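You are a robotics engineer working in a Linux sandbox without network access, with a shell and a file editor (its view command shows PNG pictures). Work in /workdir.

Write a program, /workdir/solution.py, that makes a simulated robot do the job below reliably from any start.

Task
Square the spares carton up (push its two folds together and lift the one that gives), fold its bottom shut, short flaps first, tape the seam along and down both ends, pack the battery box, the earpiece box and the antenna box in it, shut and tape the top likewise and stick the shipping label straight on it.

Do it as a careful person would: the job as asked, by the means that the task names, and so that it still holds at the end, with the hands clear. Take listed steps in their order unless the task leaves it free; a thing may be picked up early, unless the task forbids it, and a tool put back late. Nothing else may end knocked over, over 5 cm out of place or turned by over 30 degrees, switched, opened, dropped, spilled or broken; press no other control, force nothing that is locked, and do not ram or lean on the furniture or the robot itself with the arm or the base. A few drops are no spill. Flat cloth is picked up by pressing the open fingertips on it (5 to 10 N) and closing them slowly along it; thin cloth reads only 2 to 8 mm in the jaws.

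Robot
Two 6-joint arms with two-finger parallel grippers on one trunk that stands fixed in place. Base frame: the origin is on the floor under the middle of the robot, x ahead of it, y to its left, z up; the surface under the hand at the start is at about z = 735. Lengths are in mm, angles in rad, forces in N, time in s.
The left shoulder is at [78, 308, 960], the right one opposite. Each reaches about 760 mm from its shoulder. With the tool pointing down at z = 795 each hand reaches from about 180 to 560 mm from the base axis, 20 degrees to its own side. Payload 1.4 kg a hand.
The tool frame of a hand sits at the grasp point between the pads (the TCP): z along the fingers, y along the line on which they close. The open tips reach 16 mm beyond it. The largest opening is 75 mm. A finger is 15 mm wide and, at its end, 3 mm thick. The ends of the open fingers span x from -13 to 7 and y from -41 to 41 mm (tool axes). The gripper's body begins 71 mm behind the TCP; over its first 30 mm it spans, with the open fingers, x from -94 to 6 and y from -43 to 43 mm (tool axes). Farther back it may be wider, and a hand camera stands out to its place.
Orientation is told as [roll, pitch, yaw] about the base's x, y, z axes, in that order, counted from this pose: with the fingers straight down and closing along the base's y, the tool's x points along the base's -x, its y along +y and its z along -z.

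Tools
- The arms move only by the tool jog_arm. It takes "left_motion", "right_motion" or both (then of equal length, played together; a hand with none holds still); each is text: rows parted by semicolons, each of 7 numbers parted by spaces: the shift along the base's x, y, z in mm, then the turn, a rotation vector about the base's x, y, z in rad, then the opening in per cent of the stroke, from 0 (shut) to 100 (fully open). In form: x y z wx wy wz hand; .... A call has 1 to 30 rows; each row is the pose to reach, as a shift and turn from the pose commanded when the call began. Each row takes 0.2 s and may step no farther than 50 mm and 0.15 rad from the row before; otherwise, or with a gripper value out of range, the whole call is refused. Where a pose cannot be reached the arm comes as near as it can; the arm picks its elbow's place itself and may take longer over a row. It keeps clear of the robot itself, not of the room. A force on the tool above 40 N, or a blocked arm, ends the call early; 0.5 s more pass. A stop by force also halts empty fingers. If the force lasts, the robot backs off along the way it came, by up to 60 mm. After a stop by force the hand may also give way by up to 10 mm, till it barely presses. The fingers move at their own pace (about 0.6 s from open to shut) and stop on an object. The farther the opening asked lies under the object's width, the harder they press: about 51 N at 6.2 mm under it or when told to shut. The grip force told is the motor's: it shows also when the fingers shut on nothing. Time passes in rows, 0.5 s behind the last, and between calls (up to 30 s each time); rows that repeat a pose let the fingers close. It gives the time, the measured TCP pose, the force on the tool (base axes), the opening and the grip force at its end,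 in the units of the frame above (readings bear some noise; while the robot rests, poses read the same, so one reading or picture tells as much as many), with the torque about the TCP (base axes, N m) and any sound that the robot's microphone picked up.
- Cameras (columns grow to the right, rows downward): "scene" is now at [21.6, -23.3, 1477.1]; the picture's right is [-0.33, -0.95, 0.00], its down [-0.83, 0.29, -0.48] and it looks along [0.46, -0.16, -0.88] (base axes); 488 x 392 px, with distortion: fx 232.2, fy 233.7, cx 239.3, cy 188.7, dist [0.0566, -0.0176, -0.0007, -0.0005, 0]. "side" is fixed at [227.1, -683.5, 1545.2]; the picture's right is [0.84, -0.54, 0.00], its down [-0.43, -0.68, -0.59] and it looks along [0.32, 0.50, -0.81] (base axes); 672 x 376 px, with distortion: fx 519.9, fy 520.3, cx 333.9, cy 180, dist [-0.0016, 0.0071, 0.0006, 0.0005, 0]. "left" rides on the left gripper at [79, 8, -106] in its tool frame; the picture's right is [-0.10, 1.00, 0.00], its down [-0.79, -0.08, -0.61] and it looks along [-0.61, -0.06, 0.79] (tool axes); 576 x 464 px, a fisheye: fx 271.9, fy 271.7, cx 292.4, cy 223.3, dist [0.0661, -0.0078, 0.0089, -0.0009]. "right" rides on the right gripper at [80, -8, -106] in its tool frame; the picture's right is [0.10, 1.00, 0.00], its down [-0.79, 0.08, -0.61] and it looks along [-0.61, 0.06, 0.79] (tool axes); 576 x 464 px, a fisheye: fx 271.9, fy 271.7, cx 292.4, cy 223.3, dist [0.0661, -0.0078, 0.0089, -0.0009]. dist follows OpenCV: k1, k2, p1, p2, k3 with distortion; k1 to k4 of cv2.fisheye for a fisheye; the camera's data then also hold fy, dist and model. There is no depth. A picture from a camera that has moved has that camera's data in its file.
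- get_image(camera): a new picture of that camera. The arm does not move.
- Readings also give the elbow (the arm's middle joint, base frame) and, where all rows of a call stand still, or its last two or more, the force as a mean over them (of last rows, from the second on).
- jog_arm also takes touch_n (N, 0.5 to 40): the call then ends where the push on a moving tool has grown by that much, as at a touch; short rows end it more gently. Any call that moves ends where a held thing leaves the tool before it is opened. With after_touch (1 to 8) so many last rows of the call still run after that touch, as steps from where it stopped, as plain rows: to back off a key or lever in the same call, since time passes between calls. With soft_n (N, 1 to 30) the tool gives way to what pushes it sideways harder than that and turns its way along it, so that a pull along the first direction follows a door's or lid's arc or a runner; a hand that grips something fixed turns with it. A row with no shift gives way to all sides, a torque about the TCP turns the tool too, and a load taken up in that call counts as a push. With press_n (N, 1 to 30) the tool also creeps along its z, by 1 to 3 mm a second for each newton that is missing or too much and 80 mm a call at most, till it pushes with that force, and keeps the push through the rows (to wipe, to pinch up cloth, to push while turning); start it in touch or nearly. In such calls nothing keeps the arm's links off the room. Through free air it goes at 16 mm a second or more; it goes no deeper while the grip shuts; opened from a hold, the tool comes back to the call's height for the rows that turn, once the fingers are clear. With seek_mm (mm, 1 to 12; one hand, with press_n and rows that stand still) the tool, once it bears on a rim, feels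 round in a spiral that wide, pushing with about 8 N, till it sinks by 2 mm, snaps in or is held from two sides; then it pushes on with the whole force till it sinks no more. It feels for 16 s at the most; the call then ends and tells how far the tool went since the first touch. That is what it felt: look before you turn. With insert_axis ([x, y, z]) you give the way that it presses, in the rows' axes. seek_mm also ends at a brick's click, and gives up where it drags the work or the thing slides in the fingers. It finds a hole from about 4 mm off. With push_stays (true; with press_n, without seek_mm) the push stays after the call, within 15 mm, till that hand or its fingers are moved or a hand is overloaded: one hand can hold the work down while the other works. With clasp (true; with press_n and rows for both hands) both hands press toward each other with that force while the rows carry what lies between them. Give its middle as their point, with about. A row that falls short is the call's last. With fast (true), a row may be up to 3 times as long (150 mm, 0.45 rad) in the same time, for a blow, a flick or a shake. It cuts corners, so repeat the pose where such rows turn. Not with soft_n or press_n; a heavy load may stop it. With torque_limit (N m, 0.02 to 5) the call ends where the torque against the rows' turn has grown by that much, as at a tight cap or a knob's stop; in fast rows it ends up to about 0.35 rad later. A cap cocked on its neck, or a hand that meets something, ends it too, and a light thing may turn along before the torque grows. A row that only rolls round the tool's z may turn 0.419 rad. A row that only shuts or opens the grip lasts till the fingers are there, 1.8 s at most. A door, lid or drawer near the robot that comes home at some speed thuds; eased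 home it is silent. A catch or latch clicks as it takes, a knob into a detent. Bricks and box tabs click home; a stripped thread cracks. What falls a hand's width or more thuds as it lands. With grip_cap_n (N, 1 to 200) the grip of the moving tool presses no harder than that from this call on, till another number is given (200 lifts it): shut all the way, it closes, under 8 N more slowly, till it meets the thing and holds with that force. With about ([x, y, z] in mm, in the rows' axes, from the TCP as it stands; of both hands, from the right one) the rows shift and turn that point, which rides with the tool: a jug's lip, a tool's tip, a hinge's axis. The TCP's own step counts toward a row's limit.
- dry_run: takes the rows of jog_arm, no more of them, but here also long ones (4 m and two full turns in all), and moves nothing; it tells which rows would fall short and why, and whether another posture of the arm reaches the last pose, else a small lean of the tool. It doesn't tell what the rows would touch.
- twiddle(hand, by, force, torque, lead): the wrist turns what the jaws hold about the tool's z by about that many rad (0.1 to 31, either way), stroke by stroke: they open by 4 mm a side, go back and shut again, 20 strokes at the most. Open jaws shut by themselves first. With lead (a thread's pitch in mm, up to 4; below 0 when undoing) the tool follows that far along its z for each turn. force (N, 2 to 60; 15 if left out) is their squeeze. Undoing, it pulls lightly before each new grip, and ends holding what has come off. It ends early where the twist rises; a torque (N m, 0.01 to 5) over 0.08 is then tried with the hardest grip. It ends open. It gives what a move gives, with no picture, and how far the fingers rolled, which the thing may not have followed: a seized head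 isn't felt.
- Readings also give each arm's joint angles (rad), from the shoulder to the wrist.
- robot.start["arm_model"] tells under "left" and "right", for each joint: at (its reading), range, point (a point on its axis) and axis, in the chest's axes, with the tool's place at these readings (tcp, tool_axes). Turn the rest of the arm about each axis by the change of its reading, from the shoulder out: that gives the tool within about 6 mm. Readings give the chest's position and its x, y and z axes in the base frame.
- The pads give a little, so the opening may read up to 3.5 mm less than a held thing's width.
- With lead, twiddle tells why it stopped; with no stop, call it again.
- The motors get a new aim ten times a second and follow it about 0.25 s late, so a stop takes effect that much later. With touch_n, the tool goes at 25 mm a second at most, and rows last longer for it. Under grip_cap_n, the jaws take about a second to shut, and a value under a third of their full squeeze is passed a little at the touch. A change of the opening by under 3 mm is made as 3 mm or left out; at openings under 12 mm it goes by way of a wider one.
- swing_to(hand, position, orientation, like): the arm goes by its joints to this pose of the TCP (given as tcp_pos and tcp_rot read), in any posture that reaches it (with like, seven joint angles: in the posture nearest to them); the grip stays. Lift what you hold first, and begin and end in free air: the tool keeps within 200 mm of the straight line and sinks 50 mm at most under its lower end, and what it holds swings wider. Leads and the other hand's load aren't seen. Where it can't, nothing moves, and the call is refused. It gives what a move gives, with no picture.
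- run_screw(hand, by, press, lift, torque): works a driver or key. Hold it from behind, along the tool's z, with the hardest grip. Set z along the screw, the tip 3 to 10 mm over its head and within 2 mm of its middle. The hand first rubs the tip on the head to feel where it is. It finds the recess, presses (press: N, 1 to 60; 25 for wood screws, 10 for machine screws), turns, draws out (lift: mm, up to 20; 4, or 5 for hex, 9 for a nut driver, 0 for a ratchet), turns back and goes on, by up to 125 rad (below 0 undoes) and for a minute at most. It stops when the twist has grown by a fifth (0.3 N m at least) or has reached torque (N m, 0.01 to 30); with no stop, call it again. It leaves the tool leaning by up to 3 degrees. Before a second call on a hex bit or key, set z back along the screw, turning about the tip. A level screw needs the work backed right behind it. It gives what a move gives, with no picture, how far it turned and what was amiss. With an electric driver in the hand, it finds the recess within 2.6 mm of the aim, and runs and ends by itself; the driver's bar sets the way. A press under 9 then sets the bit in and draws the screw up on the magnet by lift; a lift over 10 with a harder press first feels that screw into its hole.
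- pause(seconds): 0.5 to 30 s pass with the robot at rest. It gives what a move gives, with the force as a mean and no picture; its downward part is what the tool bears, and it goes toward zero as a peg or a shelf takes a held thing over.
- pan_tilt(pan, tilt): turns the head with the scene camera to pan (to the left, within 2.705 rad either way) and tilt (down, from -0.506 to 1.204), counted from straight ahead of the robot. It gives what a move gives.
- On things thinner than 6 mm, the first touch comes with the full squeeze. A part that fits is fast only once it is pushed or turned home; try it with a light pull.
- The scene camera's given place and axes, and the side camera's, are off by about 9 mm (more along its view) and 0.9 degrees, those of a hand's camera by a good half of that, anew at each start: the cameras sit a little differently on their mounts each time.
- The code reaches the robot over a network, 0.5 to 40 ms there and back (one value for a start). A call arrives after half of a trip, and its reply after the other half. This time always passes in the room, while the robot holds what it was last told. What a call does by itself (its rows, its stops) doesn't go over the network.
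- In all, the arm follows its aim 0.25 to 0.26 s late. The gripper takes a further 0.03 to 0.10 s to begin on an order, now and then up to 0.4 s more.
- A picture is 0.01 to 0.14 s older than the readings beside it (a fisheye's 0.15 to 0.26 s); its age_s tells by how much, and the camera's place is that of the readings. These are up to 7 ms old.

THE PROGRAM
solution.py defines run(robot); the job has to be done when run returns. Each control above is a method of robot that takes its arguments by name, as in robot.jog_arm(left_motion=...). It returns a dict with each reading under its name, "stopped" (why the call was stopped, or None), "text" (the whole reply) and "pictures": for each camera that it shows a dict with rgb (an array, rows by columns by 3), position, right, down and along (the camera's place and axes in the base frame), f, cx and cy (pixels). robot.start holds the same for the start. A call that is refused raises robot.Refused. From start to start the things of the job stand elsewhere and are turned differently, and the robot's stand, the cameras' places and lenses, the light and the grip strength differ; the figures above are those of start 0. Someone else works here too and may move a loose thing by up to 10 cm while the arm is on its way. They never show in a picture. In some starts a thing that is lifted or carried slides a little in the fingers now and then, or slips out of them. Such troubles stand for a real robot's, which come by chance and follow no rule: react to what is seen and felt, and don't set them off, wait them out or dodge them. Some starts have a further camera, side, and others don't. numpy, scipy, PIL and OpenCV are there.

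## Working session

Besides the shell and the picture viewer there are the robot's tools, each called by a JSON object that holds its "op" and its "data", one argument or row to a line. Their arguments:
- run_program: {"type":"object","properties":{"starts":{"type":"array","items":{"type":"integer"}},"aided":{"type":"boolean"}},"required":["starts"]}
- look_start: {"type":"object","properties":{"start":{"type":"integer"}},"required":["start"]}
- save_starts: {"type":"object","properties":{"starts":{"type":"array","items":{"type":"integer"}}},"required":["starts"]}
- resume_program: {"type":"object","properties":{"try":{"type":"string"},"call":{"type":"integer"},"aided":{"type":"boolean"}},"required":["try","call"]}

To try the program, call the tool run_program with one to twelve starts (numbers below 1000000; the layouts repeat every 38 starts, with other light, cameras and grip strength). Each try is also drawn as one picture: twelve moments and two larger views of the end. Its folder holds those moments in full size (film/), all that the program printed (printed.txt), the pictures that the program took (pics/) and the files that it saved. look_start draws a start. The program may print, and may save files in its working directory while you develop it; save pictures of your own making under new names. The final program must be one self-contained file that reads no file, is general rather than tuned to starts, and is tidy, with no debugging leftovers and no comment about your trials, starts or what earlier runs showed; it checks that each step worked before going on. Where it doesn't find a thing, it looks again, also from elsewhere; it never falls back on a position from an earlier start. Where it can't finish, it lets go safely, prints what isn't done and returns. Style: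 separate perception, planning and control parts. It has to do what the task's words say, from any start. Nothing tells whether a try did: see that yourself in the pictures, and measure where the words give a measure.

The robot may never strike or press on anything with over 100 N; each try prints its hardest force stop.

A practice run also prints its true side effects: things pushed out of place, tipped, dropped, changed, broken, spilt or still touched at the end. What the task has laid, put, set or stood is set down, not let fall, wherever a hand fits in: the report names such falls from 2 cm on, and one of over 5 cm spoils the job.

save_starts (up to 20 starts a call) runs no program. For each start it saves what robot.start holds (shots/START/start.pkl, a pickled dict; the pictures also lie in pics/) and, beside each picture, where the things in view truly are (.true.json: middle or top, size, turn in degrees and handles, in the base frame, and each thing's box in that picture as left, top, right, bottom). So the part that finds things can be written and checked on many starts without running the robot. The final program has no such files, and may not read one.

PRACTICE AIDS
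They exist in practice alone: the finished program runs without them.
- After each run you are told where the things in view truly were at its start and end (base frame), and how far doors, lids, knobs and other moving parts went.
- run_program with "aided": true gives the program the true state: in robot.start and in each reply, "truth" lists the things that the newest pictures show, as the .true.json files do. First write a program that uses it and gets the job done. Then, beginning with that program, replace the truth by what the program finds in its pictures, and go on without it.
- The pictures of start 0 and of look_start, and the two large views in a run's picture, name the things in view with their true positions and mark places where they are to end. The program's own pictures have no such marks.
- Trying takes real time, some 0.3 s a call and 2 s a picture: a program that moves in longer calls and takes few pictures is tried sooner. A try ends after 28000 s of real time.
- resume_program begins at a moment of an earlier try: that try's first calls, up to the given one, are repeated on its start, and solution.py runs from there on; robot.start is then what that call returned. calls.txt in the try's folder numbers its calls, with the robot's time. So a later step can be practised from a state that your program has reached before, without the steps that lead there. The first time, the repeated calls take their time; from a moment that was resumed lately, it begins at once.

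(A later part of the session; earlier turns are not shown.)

```bash
cd /workdir; ls -la src dev; wc -l src/*.py
```

```text
dev:
total 196
drwxr-xr-x 3 agent agent  4096 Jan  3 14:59 .
drwxr-xr-x 9 agent agent  4096 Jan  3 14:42 ..
drwxr-xr-x 2 agent agent  4096 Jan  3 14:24 __pycache__
-rw-r--r-- 1 agent agent  2462 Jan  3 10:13 cam.py
-rw-r--r-- 1 agent agent   320 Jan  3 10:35 crop.py
-rw-r--r-- 1 agent agent  7282 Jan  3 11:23 ctl.py
-rw-r--r-- 1 agent agent  3499 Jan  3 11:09 dbg.py
-rw-r--r-- 1 agent agent  1699 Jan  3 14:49 deckfit.py
-rw-r--r-- 1 agent agent  2269 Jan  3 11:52 fake.py
-rw-r--r-- 1 agent agent  1112 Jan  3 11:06 grip.py
-rw-r--r-- 1 agent agent   741 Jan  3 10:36 gunx.py
-rw-r--r-- 1 agent agent 11685 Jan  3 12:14 job.py
-rw-r--r-- 1 agent agent   795 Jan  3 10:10 k0.py
-rw-r--r-- 1 agent agent  3218 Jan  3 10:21 kin.py
-rw-r--r-- 1 agent agent   338 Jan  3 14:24 label.py
-rw-r--r-- 1 agent agent   488 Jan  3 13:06 lay.py
-rw-r--r-- 1 agent agent 14336 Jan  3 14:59 lays.pkl
-rw-r--r-- 1 agent agent  1208 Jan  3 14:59 lays.py
-rw-r--r-- 1 agent agent   892 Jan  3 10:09 mont.py
-rw-r--r-- 1 agent agent  2881 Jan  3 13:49 pack.py
-rw-r--r-- 1 agent agent  9769 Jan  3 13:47 plan.py
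-rw-r--r-- 1 agent agent  2861 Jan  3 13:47 roll.py
-rw-r--r-- 1 agent agent  1237 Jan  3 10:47 s1.py
-rw-r--r-- 1 agent agent  1934 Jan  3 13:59 s10.py
-rw-r--r-- 1 agent agent   593 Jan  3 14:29 s11.py
-rw-r--r-- 1 agent agent   449 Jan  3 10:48 s2.py
-rw-r--r-- 1 agent agent  1124 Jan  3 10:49 s3.py
-rw-r--r-- 1 agent agent  1410 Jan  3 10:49 s4.py
-rw-r--r-- 1 agent agent  1877 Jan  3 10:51 s5.py
-rw-r--r-- 1 agent agent  1852 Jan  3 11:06 s6.py
-rw-r--r-- 1 agent agent   935 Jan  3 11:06 s7.py
-rw-r--r-- 1 agent agent   709 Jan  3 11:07 s8.py
-rw-r--r-- 1 agent agent   644 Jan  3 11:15 s9.py
-rwxr-xr-x 1 agent agent   386 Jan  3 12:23 show.sh
-rw-r--r-- 1 agent agent   887 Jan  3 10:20 stiff.py
-rw-r--r-- 1 agent agent   466 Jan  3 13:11 t1.py
-rw-r--r-- 1 agent agent  2785 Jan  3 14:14 tape.py
-rw-r--r-- 1 agent agent  2275 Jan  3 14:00 top.py
-rw-r--r-- 1 agent agent  2169 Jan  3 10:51 vik.py
-rw-r--r-- 1 agent agent  1231 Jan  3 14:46 vs.py
-rw-r--r-- 1 agent agent  1220 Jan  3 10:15 vu.py

src:
total 132
drwxr-xr-x 2 agent agent  4096 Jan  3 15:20 .
drwxr-xr-x 9 agent agent  4096 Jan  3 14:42 ..
-rw-r--r-- 1 agent agent  9297 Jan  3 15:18 control.py
-rw-r--r-- 1 agent agent  2523 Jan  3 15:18 eyes.py
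-rw-r--r-- 1 agent agent  8140 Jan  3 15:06 geometry.py
-rw-r--r-- 1 agent agent 27265 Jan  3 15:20 job.py
-rw-r--r-- 1 agent agent 21739 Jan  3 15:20 perception.py
-rw-r--r-- 1 agent agent 34549 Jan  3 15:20 planning.py
-rw-r--r-- 1 agent agent  8388 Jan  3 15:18 things.py
   174 src/control.py
    57 src/eyes.py
   210 src/geometry.py
   538 src/job.py
   383 src/perception.py
   641 src/planning.py
   238 src/things.py
  2241 total
```

```bash
cd /workdir/src; cat geometry.py things.py
```

```text
"""Squares a flat carton up, tapes its bottom, packs three boxes, tapes the top and sticks the label on.

Lengths are in mm and forces in N. Angles are in degrees, but for those of the joints, which are in rad.
The parts: geometry, the things of the job, perception, planning, control, and the steps of the job.
"""
from dataclasses import dataclass, field, replace
from itertools import combinations, permutations, product

import cv2
import numpy as np
from scipy.spatial.transform import Rotation

# ======================================================================================================================
# Geometry
# ======================================================================================================================

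EX, EY, EZ = np.eye(3)
ZERO = np.zeros(3)
DOWN = np.diag([-1.0, 1.0, -1.0])                       # tool axes with the fingers straight down
AHEAD = np.array([[0, 0, 1.0], [0, 1, 0], [-1, 0, 0]])  # tool axes with all joints at zero
HANDS = ('left', 'right')
OTHER = {'left': 'right', 'right': 'left'}
ARM_FOOT = {'left': np.array([60.0, 300.0, 960.0]), 'right': np.array([60.0, -300.0, 960.0])}
LOWEST = np.array([-2.58, -1.535, -1.535, -1.535, -1.535, -2.059])
HIGHEST = np.array([2.58, 2.059, 1.483, 1.535, 1.535, 2.059])
UPPER_ARM, FOREARM, FOREARM_BEND = 264.0, np.hypot(245, 60), np.arctan2(60, 245)
TIP = 16.0                                              # from the TCP to the fingertips
STROKE = 0.75                                           # mm of opening for one per cent


class Failed(Exception):
    """A step could not be done; the text says what was amiss."""


def vec(*numbers):
    return np.array(numbers, float)


def norm(v):
    return np.linalg.norm(v, axis=-1)


def unit(v):
    return v / norm(v)[..., None]


def sin(angle):
    return np.sin(np.radians(angle))


def cos(angle):
    return np.cos(np.radians(angle))


def ramp(value, low, high):
    return np.clip((value - low) / (high - low), 0, 1)


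def heading(v):
    return np.degrees(np.arctan2(v[1], v[0]))


def wrapped(angle, period=360):
    return (angle + period / 2) % period - period / 2


def spin(axis, radians):
    """Rotation matrices about a coordinate axis, for one angle or an array of them."""
    c, s = np.cos(radians), np.sin(radians)
    R = np.zeros(np.shape(radians) + (3, 3))
    i, j = (axis + 1) % 3, (axis + 2) % 3
    R[..., axis, axis], R[..., i, i], R[..., j, j], R[..., j, i], R[..., i, j] = 1, c, c, s, -s
    return R


def rx(angle):
    return spin(0, np.radians(angle))


def ry(angle):
    return spin(1, np.radians(angle))


def rz(angle):
    return spin(2, np.radians(angle))


def from_rotvec(v):
    return Rotation.from_rotvec(v).as_matrix()


def rotvec(R):
    return Rotation.from_matrix(R).as_rotvec()


def frame(z, x):
    """Axes with this z, and with their x as near to this x as can be."""
    z = unit(z)
    x = unit(x - z * (x @ z))
    return np.column_stack([x, np.cross(z, x), z])


def attitude(tilt, toward, roll=0.0):
    """Tool axes: the fingers tilted from straight down toward a heading, then rolled about themselves."""
    return rz(toward) @ ry(-np.asarray(tilt)) @ DOWN @ rz(roll)


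def grid(*choices):
    """One column for each list of choices, with a row for each of their combinations."""
    return np.array(list(product(*choices)), float).T


def between(a, b, share):
    """The pose a share of the way from pose a to pose b."""
    return a[0] + (b[0] - a[0]) * share, from_rotvec(rotvec(b[1] @ a[1].T) * share) @ a[1]


def links(hand, joints):
    """Shoulder, elbow, start of the forearm, wrist, wrist hub and TCP, and the tool's axes, for joints (..., 6)."""
    R = spin(2, joints[..., 0])
    shoulder = ARM_FOOT[hand] + R @ vec(20, 0, 0)
    R = R @ spin(1, joints[..., 1])
    elbow = shoulder + R @ vec(0, 0, UPPER_ARM)
    R = R @ spin(1, joints[..., 2])
    fore, wrist = elbow + R @ vec(40, 0, 55), elbow + R @ vec(245, 0, 60)
    R = R @ spin(1, joints[..., 3])
    hub = wrist + R @ vec(74, 0, 0)
    R = R @ spin(2, -joints[..., 4]) @ spin(0, joints[..., 5])
    return shoulder, elbow, fore, wrist, hub, hub + R @ vec(166.3, 0, -44), R @ AHEAD


def tool_pose(hand, joints):
    return links(hand, joints)[5:]


def solve(hand, p, R):
    """The joints for tool poses (..., 3), (..., 3, 3), and their least margin to a limit: below 0 is out of reach."""
    hub = p - 166.3 * R[..., 2] - 44 * R[..., 0] - ARM_FOOT[hand]
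    swing = np.arctan2(hub[..., 1], hub[..., 0])
    M = spin(2, -swing) @ R @ AHEAD.T
    pitch = np.arctan2(-M[..., 2, 0], M[..., 0, 0])
    out, up = np.hypot(hub[..., 0], hub[..., 1]) - 20 - 74 * np.cos(pitch), hub[..., 2] + 74 * np.sin(pitch)
    span = np.hypot(out, up)
    bend = np.arccos(np.clip((span ** 2 - UPPER_ARM ** 2 - FOREARM ** 2) / (2 * UPPER_ARM * FOREARM), -1, 1))
    shoulder = np.arctan2(out, up) - np.arctan2(FOREARM * np.sin(bend), UPPER_ARM + FOREARM * np.cos(bend))
    elbow = bend - np.pi / 2 + FOREARM_BEND
    joints = np.stack([swing, shoulder, elbow, pitch - shoulder - elbow, -np.arcsin(np.clip(M[..., 1, 0], -1, 1)),
                       np.arctan2(-M[..., 1, 2], M[..., 1, 1])], -1)
    margin = np.minimum(joints - LOWEST, HIGHEST - joints).min(-1)
    return joints, np.minimum(margin, (UPPER_ARM + FOREARM - 8 - span) / 100)


def jacobian(hand, joints):
    """6 x 6: the TCP's shift and turn for a unit turn of each joint."""
    shoulder, elbow, _, wrist, hub, p, R = links(hand, joints)
    pitch_axis = spin(2, joints[0]) @ EY
    axes = [EZ, pitch_axis, pitch_axis, pitch_axis, np.cross(pitch_axis, unit(hub - wrist)), R[:, 2]]
    at = [ARM_FOOT[hand], shoulder, elbow, wrist, hub, hub]
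    return np.column_stack([np.r_[np.cross(axis, p - point), axis] for axis, point in zip(axes, at)])


class Block:
    """A box in the room: its middle, its axes and its half sizes."""

    def __init__(self, middle, R, half):
        self.middle, self.R, self.half = np.array(middle, float), R, np.array(half, float)

    def gap(self, points):
        d = np.abs((points - self.middle) @ self.R) - self.half
        return norm(np.maximum(d, 0)) + np.minimum(d.max(-1), 0)

    def faces(self):
        """The six faces, each as four corners."""
        square = vec((-1, -1), (1, -1), (1, 1), (-1, 1))
        unit_faces = np.array([np.insert(square, axis, side, 1) for axis in range(3) for side in (-1, 1)])
        return self.middle + (unit_faces * self.half) @ self.R.T


class Balls:
    """A body in the room, covered by balls."""

    def __init__(self, middles, radii):
        self.middles, self.radii = middles.reshape(-1, 3), np.broadcast_to(radii, middles.shape[:-1]).ravel()

    def gap(self, points):
        squares = (points ** 2).sum(-1)[..., None] - 2 * points @ self.middles.T + (self.middles ** 2).sum(-1)
        return (np.sqrt(np.maximum(squares, 0)) - self.radii).min(-1)


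PLATFORM = Block((-32, 0, 593), np.eye(3), (200, 390, 300))
MAST = Block((0, 0, 1250), np.eye(3), (50, 50, 350))
HAND_BALLS = vec((-44, 0, -200, 42), (-44, 0, -150, 42), (-66, 0, -92, 42), (-26, 0, -92, 42),
                 (79, 0, -106, 20), (35, 0, -125, 14))
FINGER_BALLS = vec((-3, 2, 9, 8), (-8, 5, -8, 13), (-18, 9, -32, 20), (-34, 12, -58, 26))
ARM_RADII = vec(40, 40, 40, 40, 37, 37, 37, 37, 40)


def tool_balls(grip, held=None):
    """Balls (x, y, z, radius in tool axes) that cover the hand at this opening, and what it holds."""
    finger = FINGER_BALLS + vec(0, grip * STROKE / 2, 0, 0)
    return np.vstack([HAND_BALLS, finger, finger * vec(1, -1, 1, 1)] + ([] if held is None else [held]))


def arm_balls(hand, joints, tool):
    """The middles (..., n, 3) and radii (n) of balls that cover an arm, from the shoulder out, and its tool."""
    shoulder, elbow, fore, wrist, _, p, R = links(hand, joints)
    arm = [shoulder + (elbow - shoulder) * share for share in (0.3, 0.55, 0.8, 1)]
    arm += [fore + (wrist - fore) * share for share in (0, 0.25, 0.5, 0.75, 1)]
    middles = np.concatenate([np.stack(arm, -2), p[..., None, :] + tool[:, :3] @ np.swapaxes(R, -1, -2)], -2)
    return middles, np.r_[ARM_RADII, tool[:, 3]]
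from geometry import *

# ======================================================================================================================
# The things of the job
# ======================================================================================================================

TABLE = 735.0
HALF_LONG, HALF_WIDE, FLAP = 123.5, 88.5, 85.0          # the carton's outside
RIM_BOTTOM_UP, RIM_UPRIGHT = 920.0, 836.0               # height of the upper flaps' creases
SIDES = {'left': -EX, 'right': EX, 'front': -EY, 'back': EY}
SHORT_FLAPS, LONG_FLAPS = ('right', 'left'), ('back', 'front')
BOX_SIZES = {'battery box': (90, 52, 28), 'earpiece box': (70, 50, 32), 'antenna box': (120, 34, 26)}
LABEL_LONG, LABEL_WIDE, FEEDER_TOP = 114.0, 76.0, 810.0


def sheet(corner, one_way, other_way):
    return np.array([corner, corner + one_way, corner + one_way + other_way, corner + other_way])


@dataclass(frozen=True)
class Placed:
    """A thing's place on the table. Its own axes are a (along it), b (across it) and z."""
    x: float
    y: float
    yaw: float

    @property
    def xy(self):
        return vec(self.x, self.y)

    @property
    def R(self):
        return rz(self.yaw)

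    @property
    def a(self):
        return self.R[:, 0]

    @property
    def b(self):
        return self.R[:, 1]

    @property
    def origin(self):
        return vec(self.x, self.y, TABLE)

    def at(self, along, across=0.0, up=0.0):
        return self.world(vec(along, across, up))

    def world(self, points):
        return self.origin + points @ self.R.T

    def local(self, points):
        return (points - self.origin) @ self.R

    def put(self, spot):
        return replace(self, x=spot.x, y=spot.y, yaw=spot.yaw)

    def shifted(self, shift):
        return replace(self, x=self.x + shift[0], y=self.y + shift[1])

    def toward(self, spot, share):
        x, y = self.xy + (spot.xy - self.xy) * share
        return replace(self, x=x, y=y, yaw=self.yaw + wrapped(spot.yaw - self.yaw) * share)

    def near(self, spot, distance, angle):
        return norm(self.xy - spot.xy) < distance and abs(wrapped(self.yaw - spot.yaw)) < angle

    def block(self, middle, half):
        return Block(self.at(*middle), self.R, half)

    def faces(self):
        return np.concatenate([block.faces() for block in self.blocks()])


@dataclass(frozen=True)
class Table(Placed):
    """The table, placed by its front left corner."""

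    def faces(self):
        return self.world(sheet(ZERO, 300 * EX, -800 * EY))[None]

    def blocks(self):
        return [self.block((450, -900, -35), (450, 900, 35))]

    def inside(self, points):
        """How far points lie from the front and left edges."""
        local = self.local(points)
        return np.minimum(local[..., 0], -local[..., 1])


@dataclass(frozen=True)
class Leaflet(Placed):
    """The leaflet, placed by the middle of its foot; it leans back along a."""

    def faces(self):
        return self.world(sheet(-210 * EY, 420 * EY, vec(67, 0, 132)))[None]

    def blocks(self):
        return [Block(self.at(93, 0, 120), self.R @ ry(27), (30, 210, 150))]


@dataclass(frozen=True)
class Feeder(Placed):
    """The label feeder, placed by the middle of the label that it offers at its end toward -a."""

    def blocks(self):
        return [self.block((26, 0, 37.5), (59, 60, 37.5))]


@dataclass(frozen=True)
class Label(Placed):
    z: float = FEEDER_TOP

    def faces(self):
        corner = vec(-LABEL_LONG / 2, -LABEL_WIDE / 2, self.z - TABLE)
        return self.world(sheet(corner, LABEL_LONG * EX, LABEL_WIDE * EY))[None]

    def blocks(self):
        return [self.block((0, 0, self.z - TABLE), (LABEL_LONG / 2, LABEL_WIDE / 2, 1))]


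@dataclass(frozen=True)
class Box(Placed):
    name: str = ''
    floor: float = TABLE

    @property
    def size(self):
        return vec(*BOX_SIZES[self.name])

    def blocks(self):
        return [self.block((0, 0, self.floor - TABLE + self.size[2] / 2), self.size / 2)]


@dataclass(frozen=True)
class Gun(Placed):
    """The tape gun, lying on its side; a points from the handle to the roller and b to the roll and the blade."""
    MIDDLE = 29.0
    ROLL, ROLLER, HANDLE = vec(31, 7.5, 0), vec(140, -49.5, 0), vec(-93, -17, 0)
    GRIP, BALANCE, WEIGHT = vec(-54, -17, -4), vec(33, -5, 0), 5.4
    BALLS = vec((31, 7.5, 0, 58), (140, -49.5, 15, 14), (140, -49.5, -15, 14), (120, -35, 15, 18), (120, -35, -15, 18),
                (92, -25, 0, 30), (-90, -17, 0, 18), (-115, -17, 0, 18), (-140, -17, 0, 18))

    @property
    def origin(self):
        return vec(self.x, self.y, TABLE + self.MIDDLE)

    def blocks(self):
        return [self.block(self.HANDLE, (60, 11, 16)), self.block(self.ROLL, (50, 50, self.MIDDLE)),
                self.block((112, -35, 0), (42, 28, self.MIDDLE))]

    def faces(self):
        """The handle and the roll."""
        rim = self.ROLL + 24 * EZ + 55 * rz(np.arange(14) * 30.0)[:, :, 0]
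        top = [[self.ROLL + 24 * EZ, *rim[i:i + 3]] for i in range(0, 12, 2)]
        side = [sheet(rim[i], rim[i + 1] - rim[i], -48 * EZ) for i in range(12)]
        return np.concatenate([self.blocks()[0].faces(), self.world(np.array(top + side))])


@dataclass(frozen=True)
class Tube(Placed):
    """The carton as it lies, placed by the middle of the long wall on the table; its top flaps point along b.

    Its short walls lean toward a and rise by the angle: that is 2 when it is flat and 90 when it is square.
    """
    angle: float = 2.0
    HALF_FLOOR, WALL, HALF_DEEP = 120.0, 170.0, 136.0

    def section(self):
        """The corners of its outside, from the fold at -a round by the table."""
        rise = vec(cos(self.angle), 0, sin(self.angle)) * self.WALL + vec(0, 0, 7)
        foot = vec(self.HALF_FLOOR + 3 * sin(self.angle), 0, 0)
        return np.array([-foot, foot, foot + rise, -foot + rise])

    def faces(self):
        corners = self.section() - self.HALF_DEEP * EY
        sides = np.roll(corners, -1, 0) - corners
        return self.world(np.array([sheet(c, side, 2 * self.HALF_DEEP * EY) for c, side in zip(corners, sides)]))

    def blocks(self):
        low, high = self.section().min(0), self.section().max(0)
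        return [self.block((low + high) / 2, (high - low) / 2 + self.HALF_DEEP * EY)]


@dataclass(frozen=True)
class Carton(Placed):
    """The carton as it stands, placed by the middle of its rim, with the angles of its upper flaps.

    A flap stands up at 0 and lies flat at 90. The skew turns the short walls out of square.
    """
    rim: float = RIM_BOTTOM_UP
    skew: float = 0.0
    left: float = 0.0
    right: float = 0.0
    front: float = 0.0
    back: float = 0.0

    @property
    def origin(self):
        return vec(self.x, self.y, self.rim)

    @property
    def play(self):
        """About how far it may be out of square: a taped bottom or folded flaps hold it."""
        return 4.0 if self.rim == RIM_BOTTOM_UP and self.left + self.right < 120 else 0.5

    def crease(self, side):
        """The middle of a flap's crease, axes there (outward, along it, up), and its half length."""
        short = side in SHORT_FLAPS
        outward = self.R @ rz(self.skew * short) @ SIDES[side]
        reach = self.R @ rz(self.skew * (not short)) @ SIDES[side] * ((HALF_LONG if short else HALF_WIDE) - 2)
        middle = self.origin + reach + (-2 if short else 2) * EZ
        return middle, frame(EZ, outward), HALF_WIDE if short else HALF_LONG

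    def wall(self, side):
        middle, R, half = self.crease(side)
        height = middle[2] - TABLE
        return Block(middle - height / 2 * EZ, R, (2, half, height / 2))

    def flap(self, side):
        middle, R, half = self.crease(side)
        R = R @ ry(-getattr(self, side))
        return Block(middle + R[:, 2] * FLAP / 2, R, (2, half - 4, FLAP / 2))

    def blocks(self, without=()):
        return [part(side) for side in SIDES if side not in without for part in (self.wall, self.flap)]

    def body(self):
        """The carton up to its rim, as one block."""
        height = self.rim + 4 - TABLE
        return self.block((0, 0, 4 - height / 2), (HALF_LONG, HALF_WIDE, height / 2))

    def faces(self):
        return np.array([block.faces()[1] for block in self.blocks()] + [self.body().faces()[4]])

    def shut(self):
        return replace(self, left=90, right=90, front=90, back=90)
```

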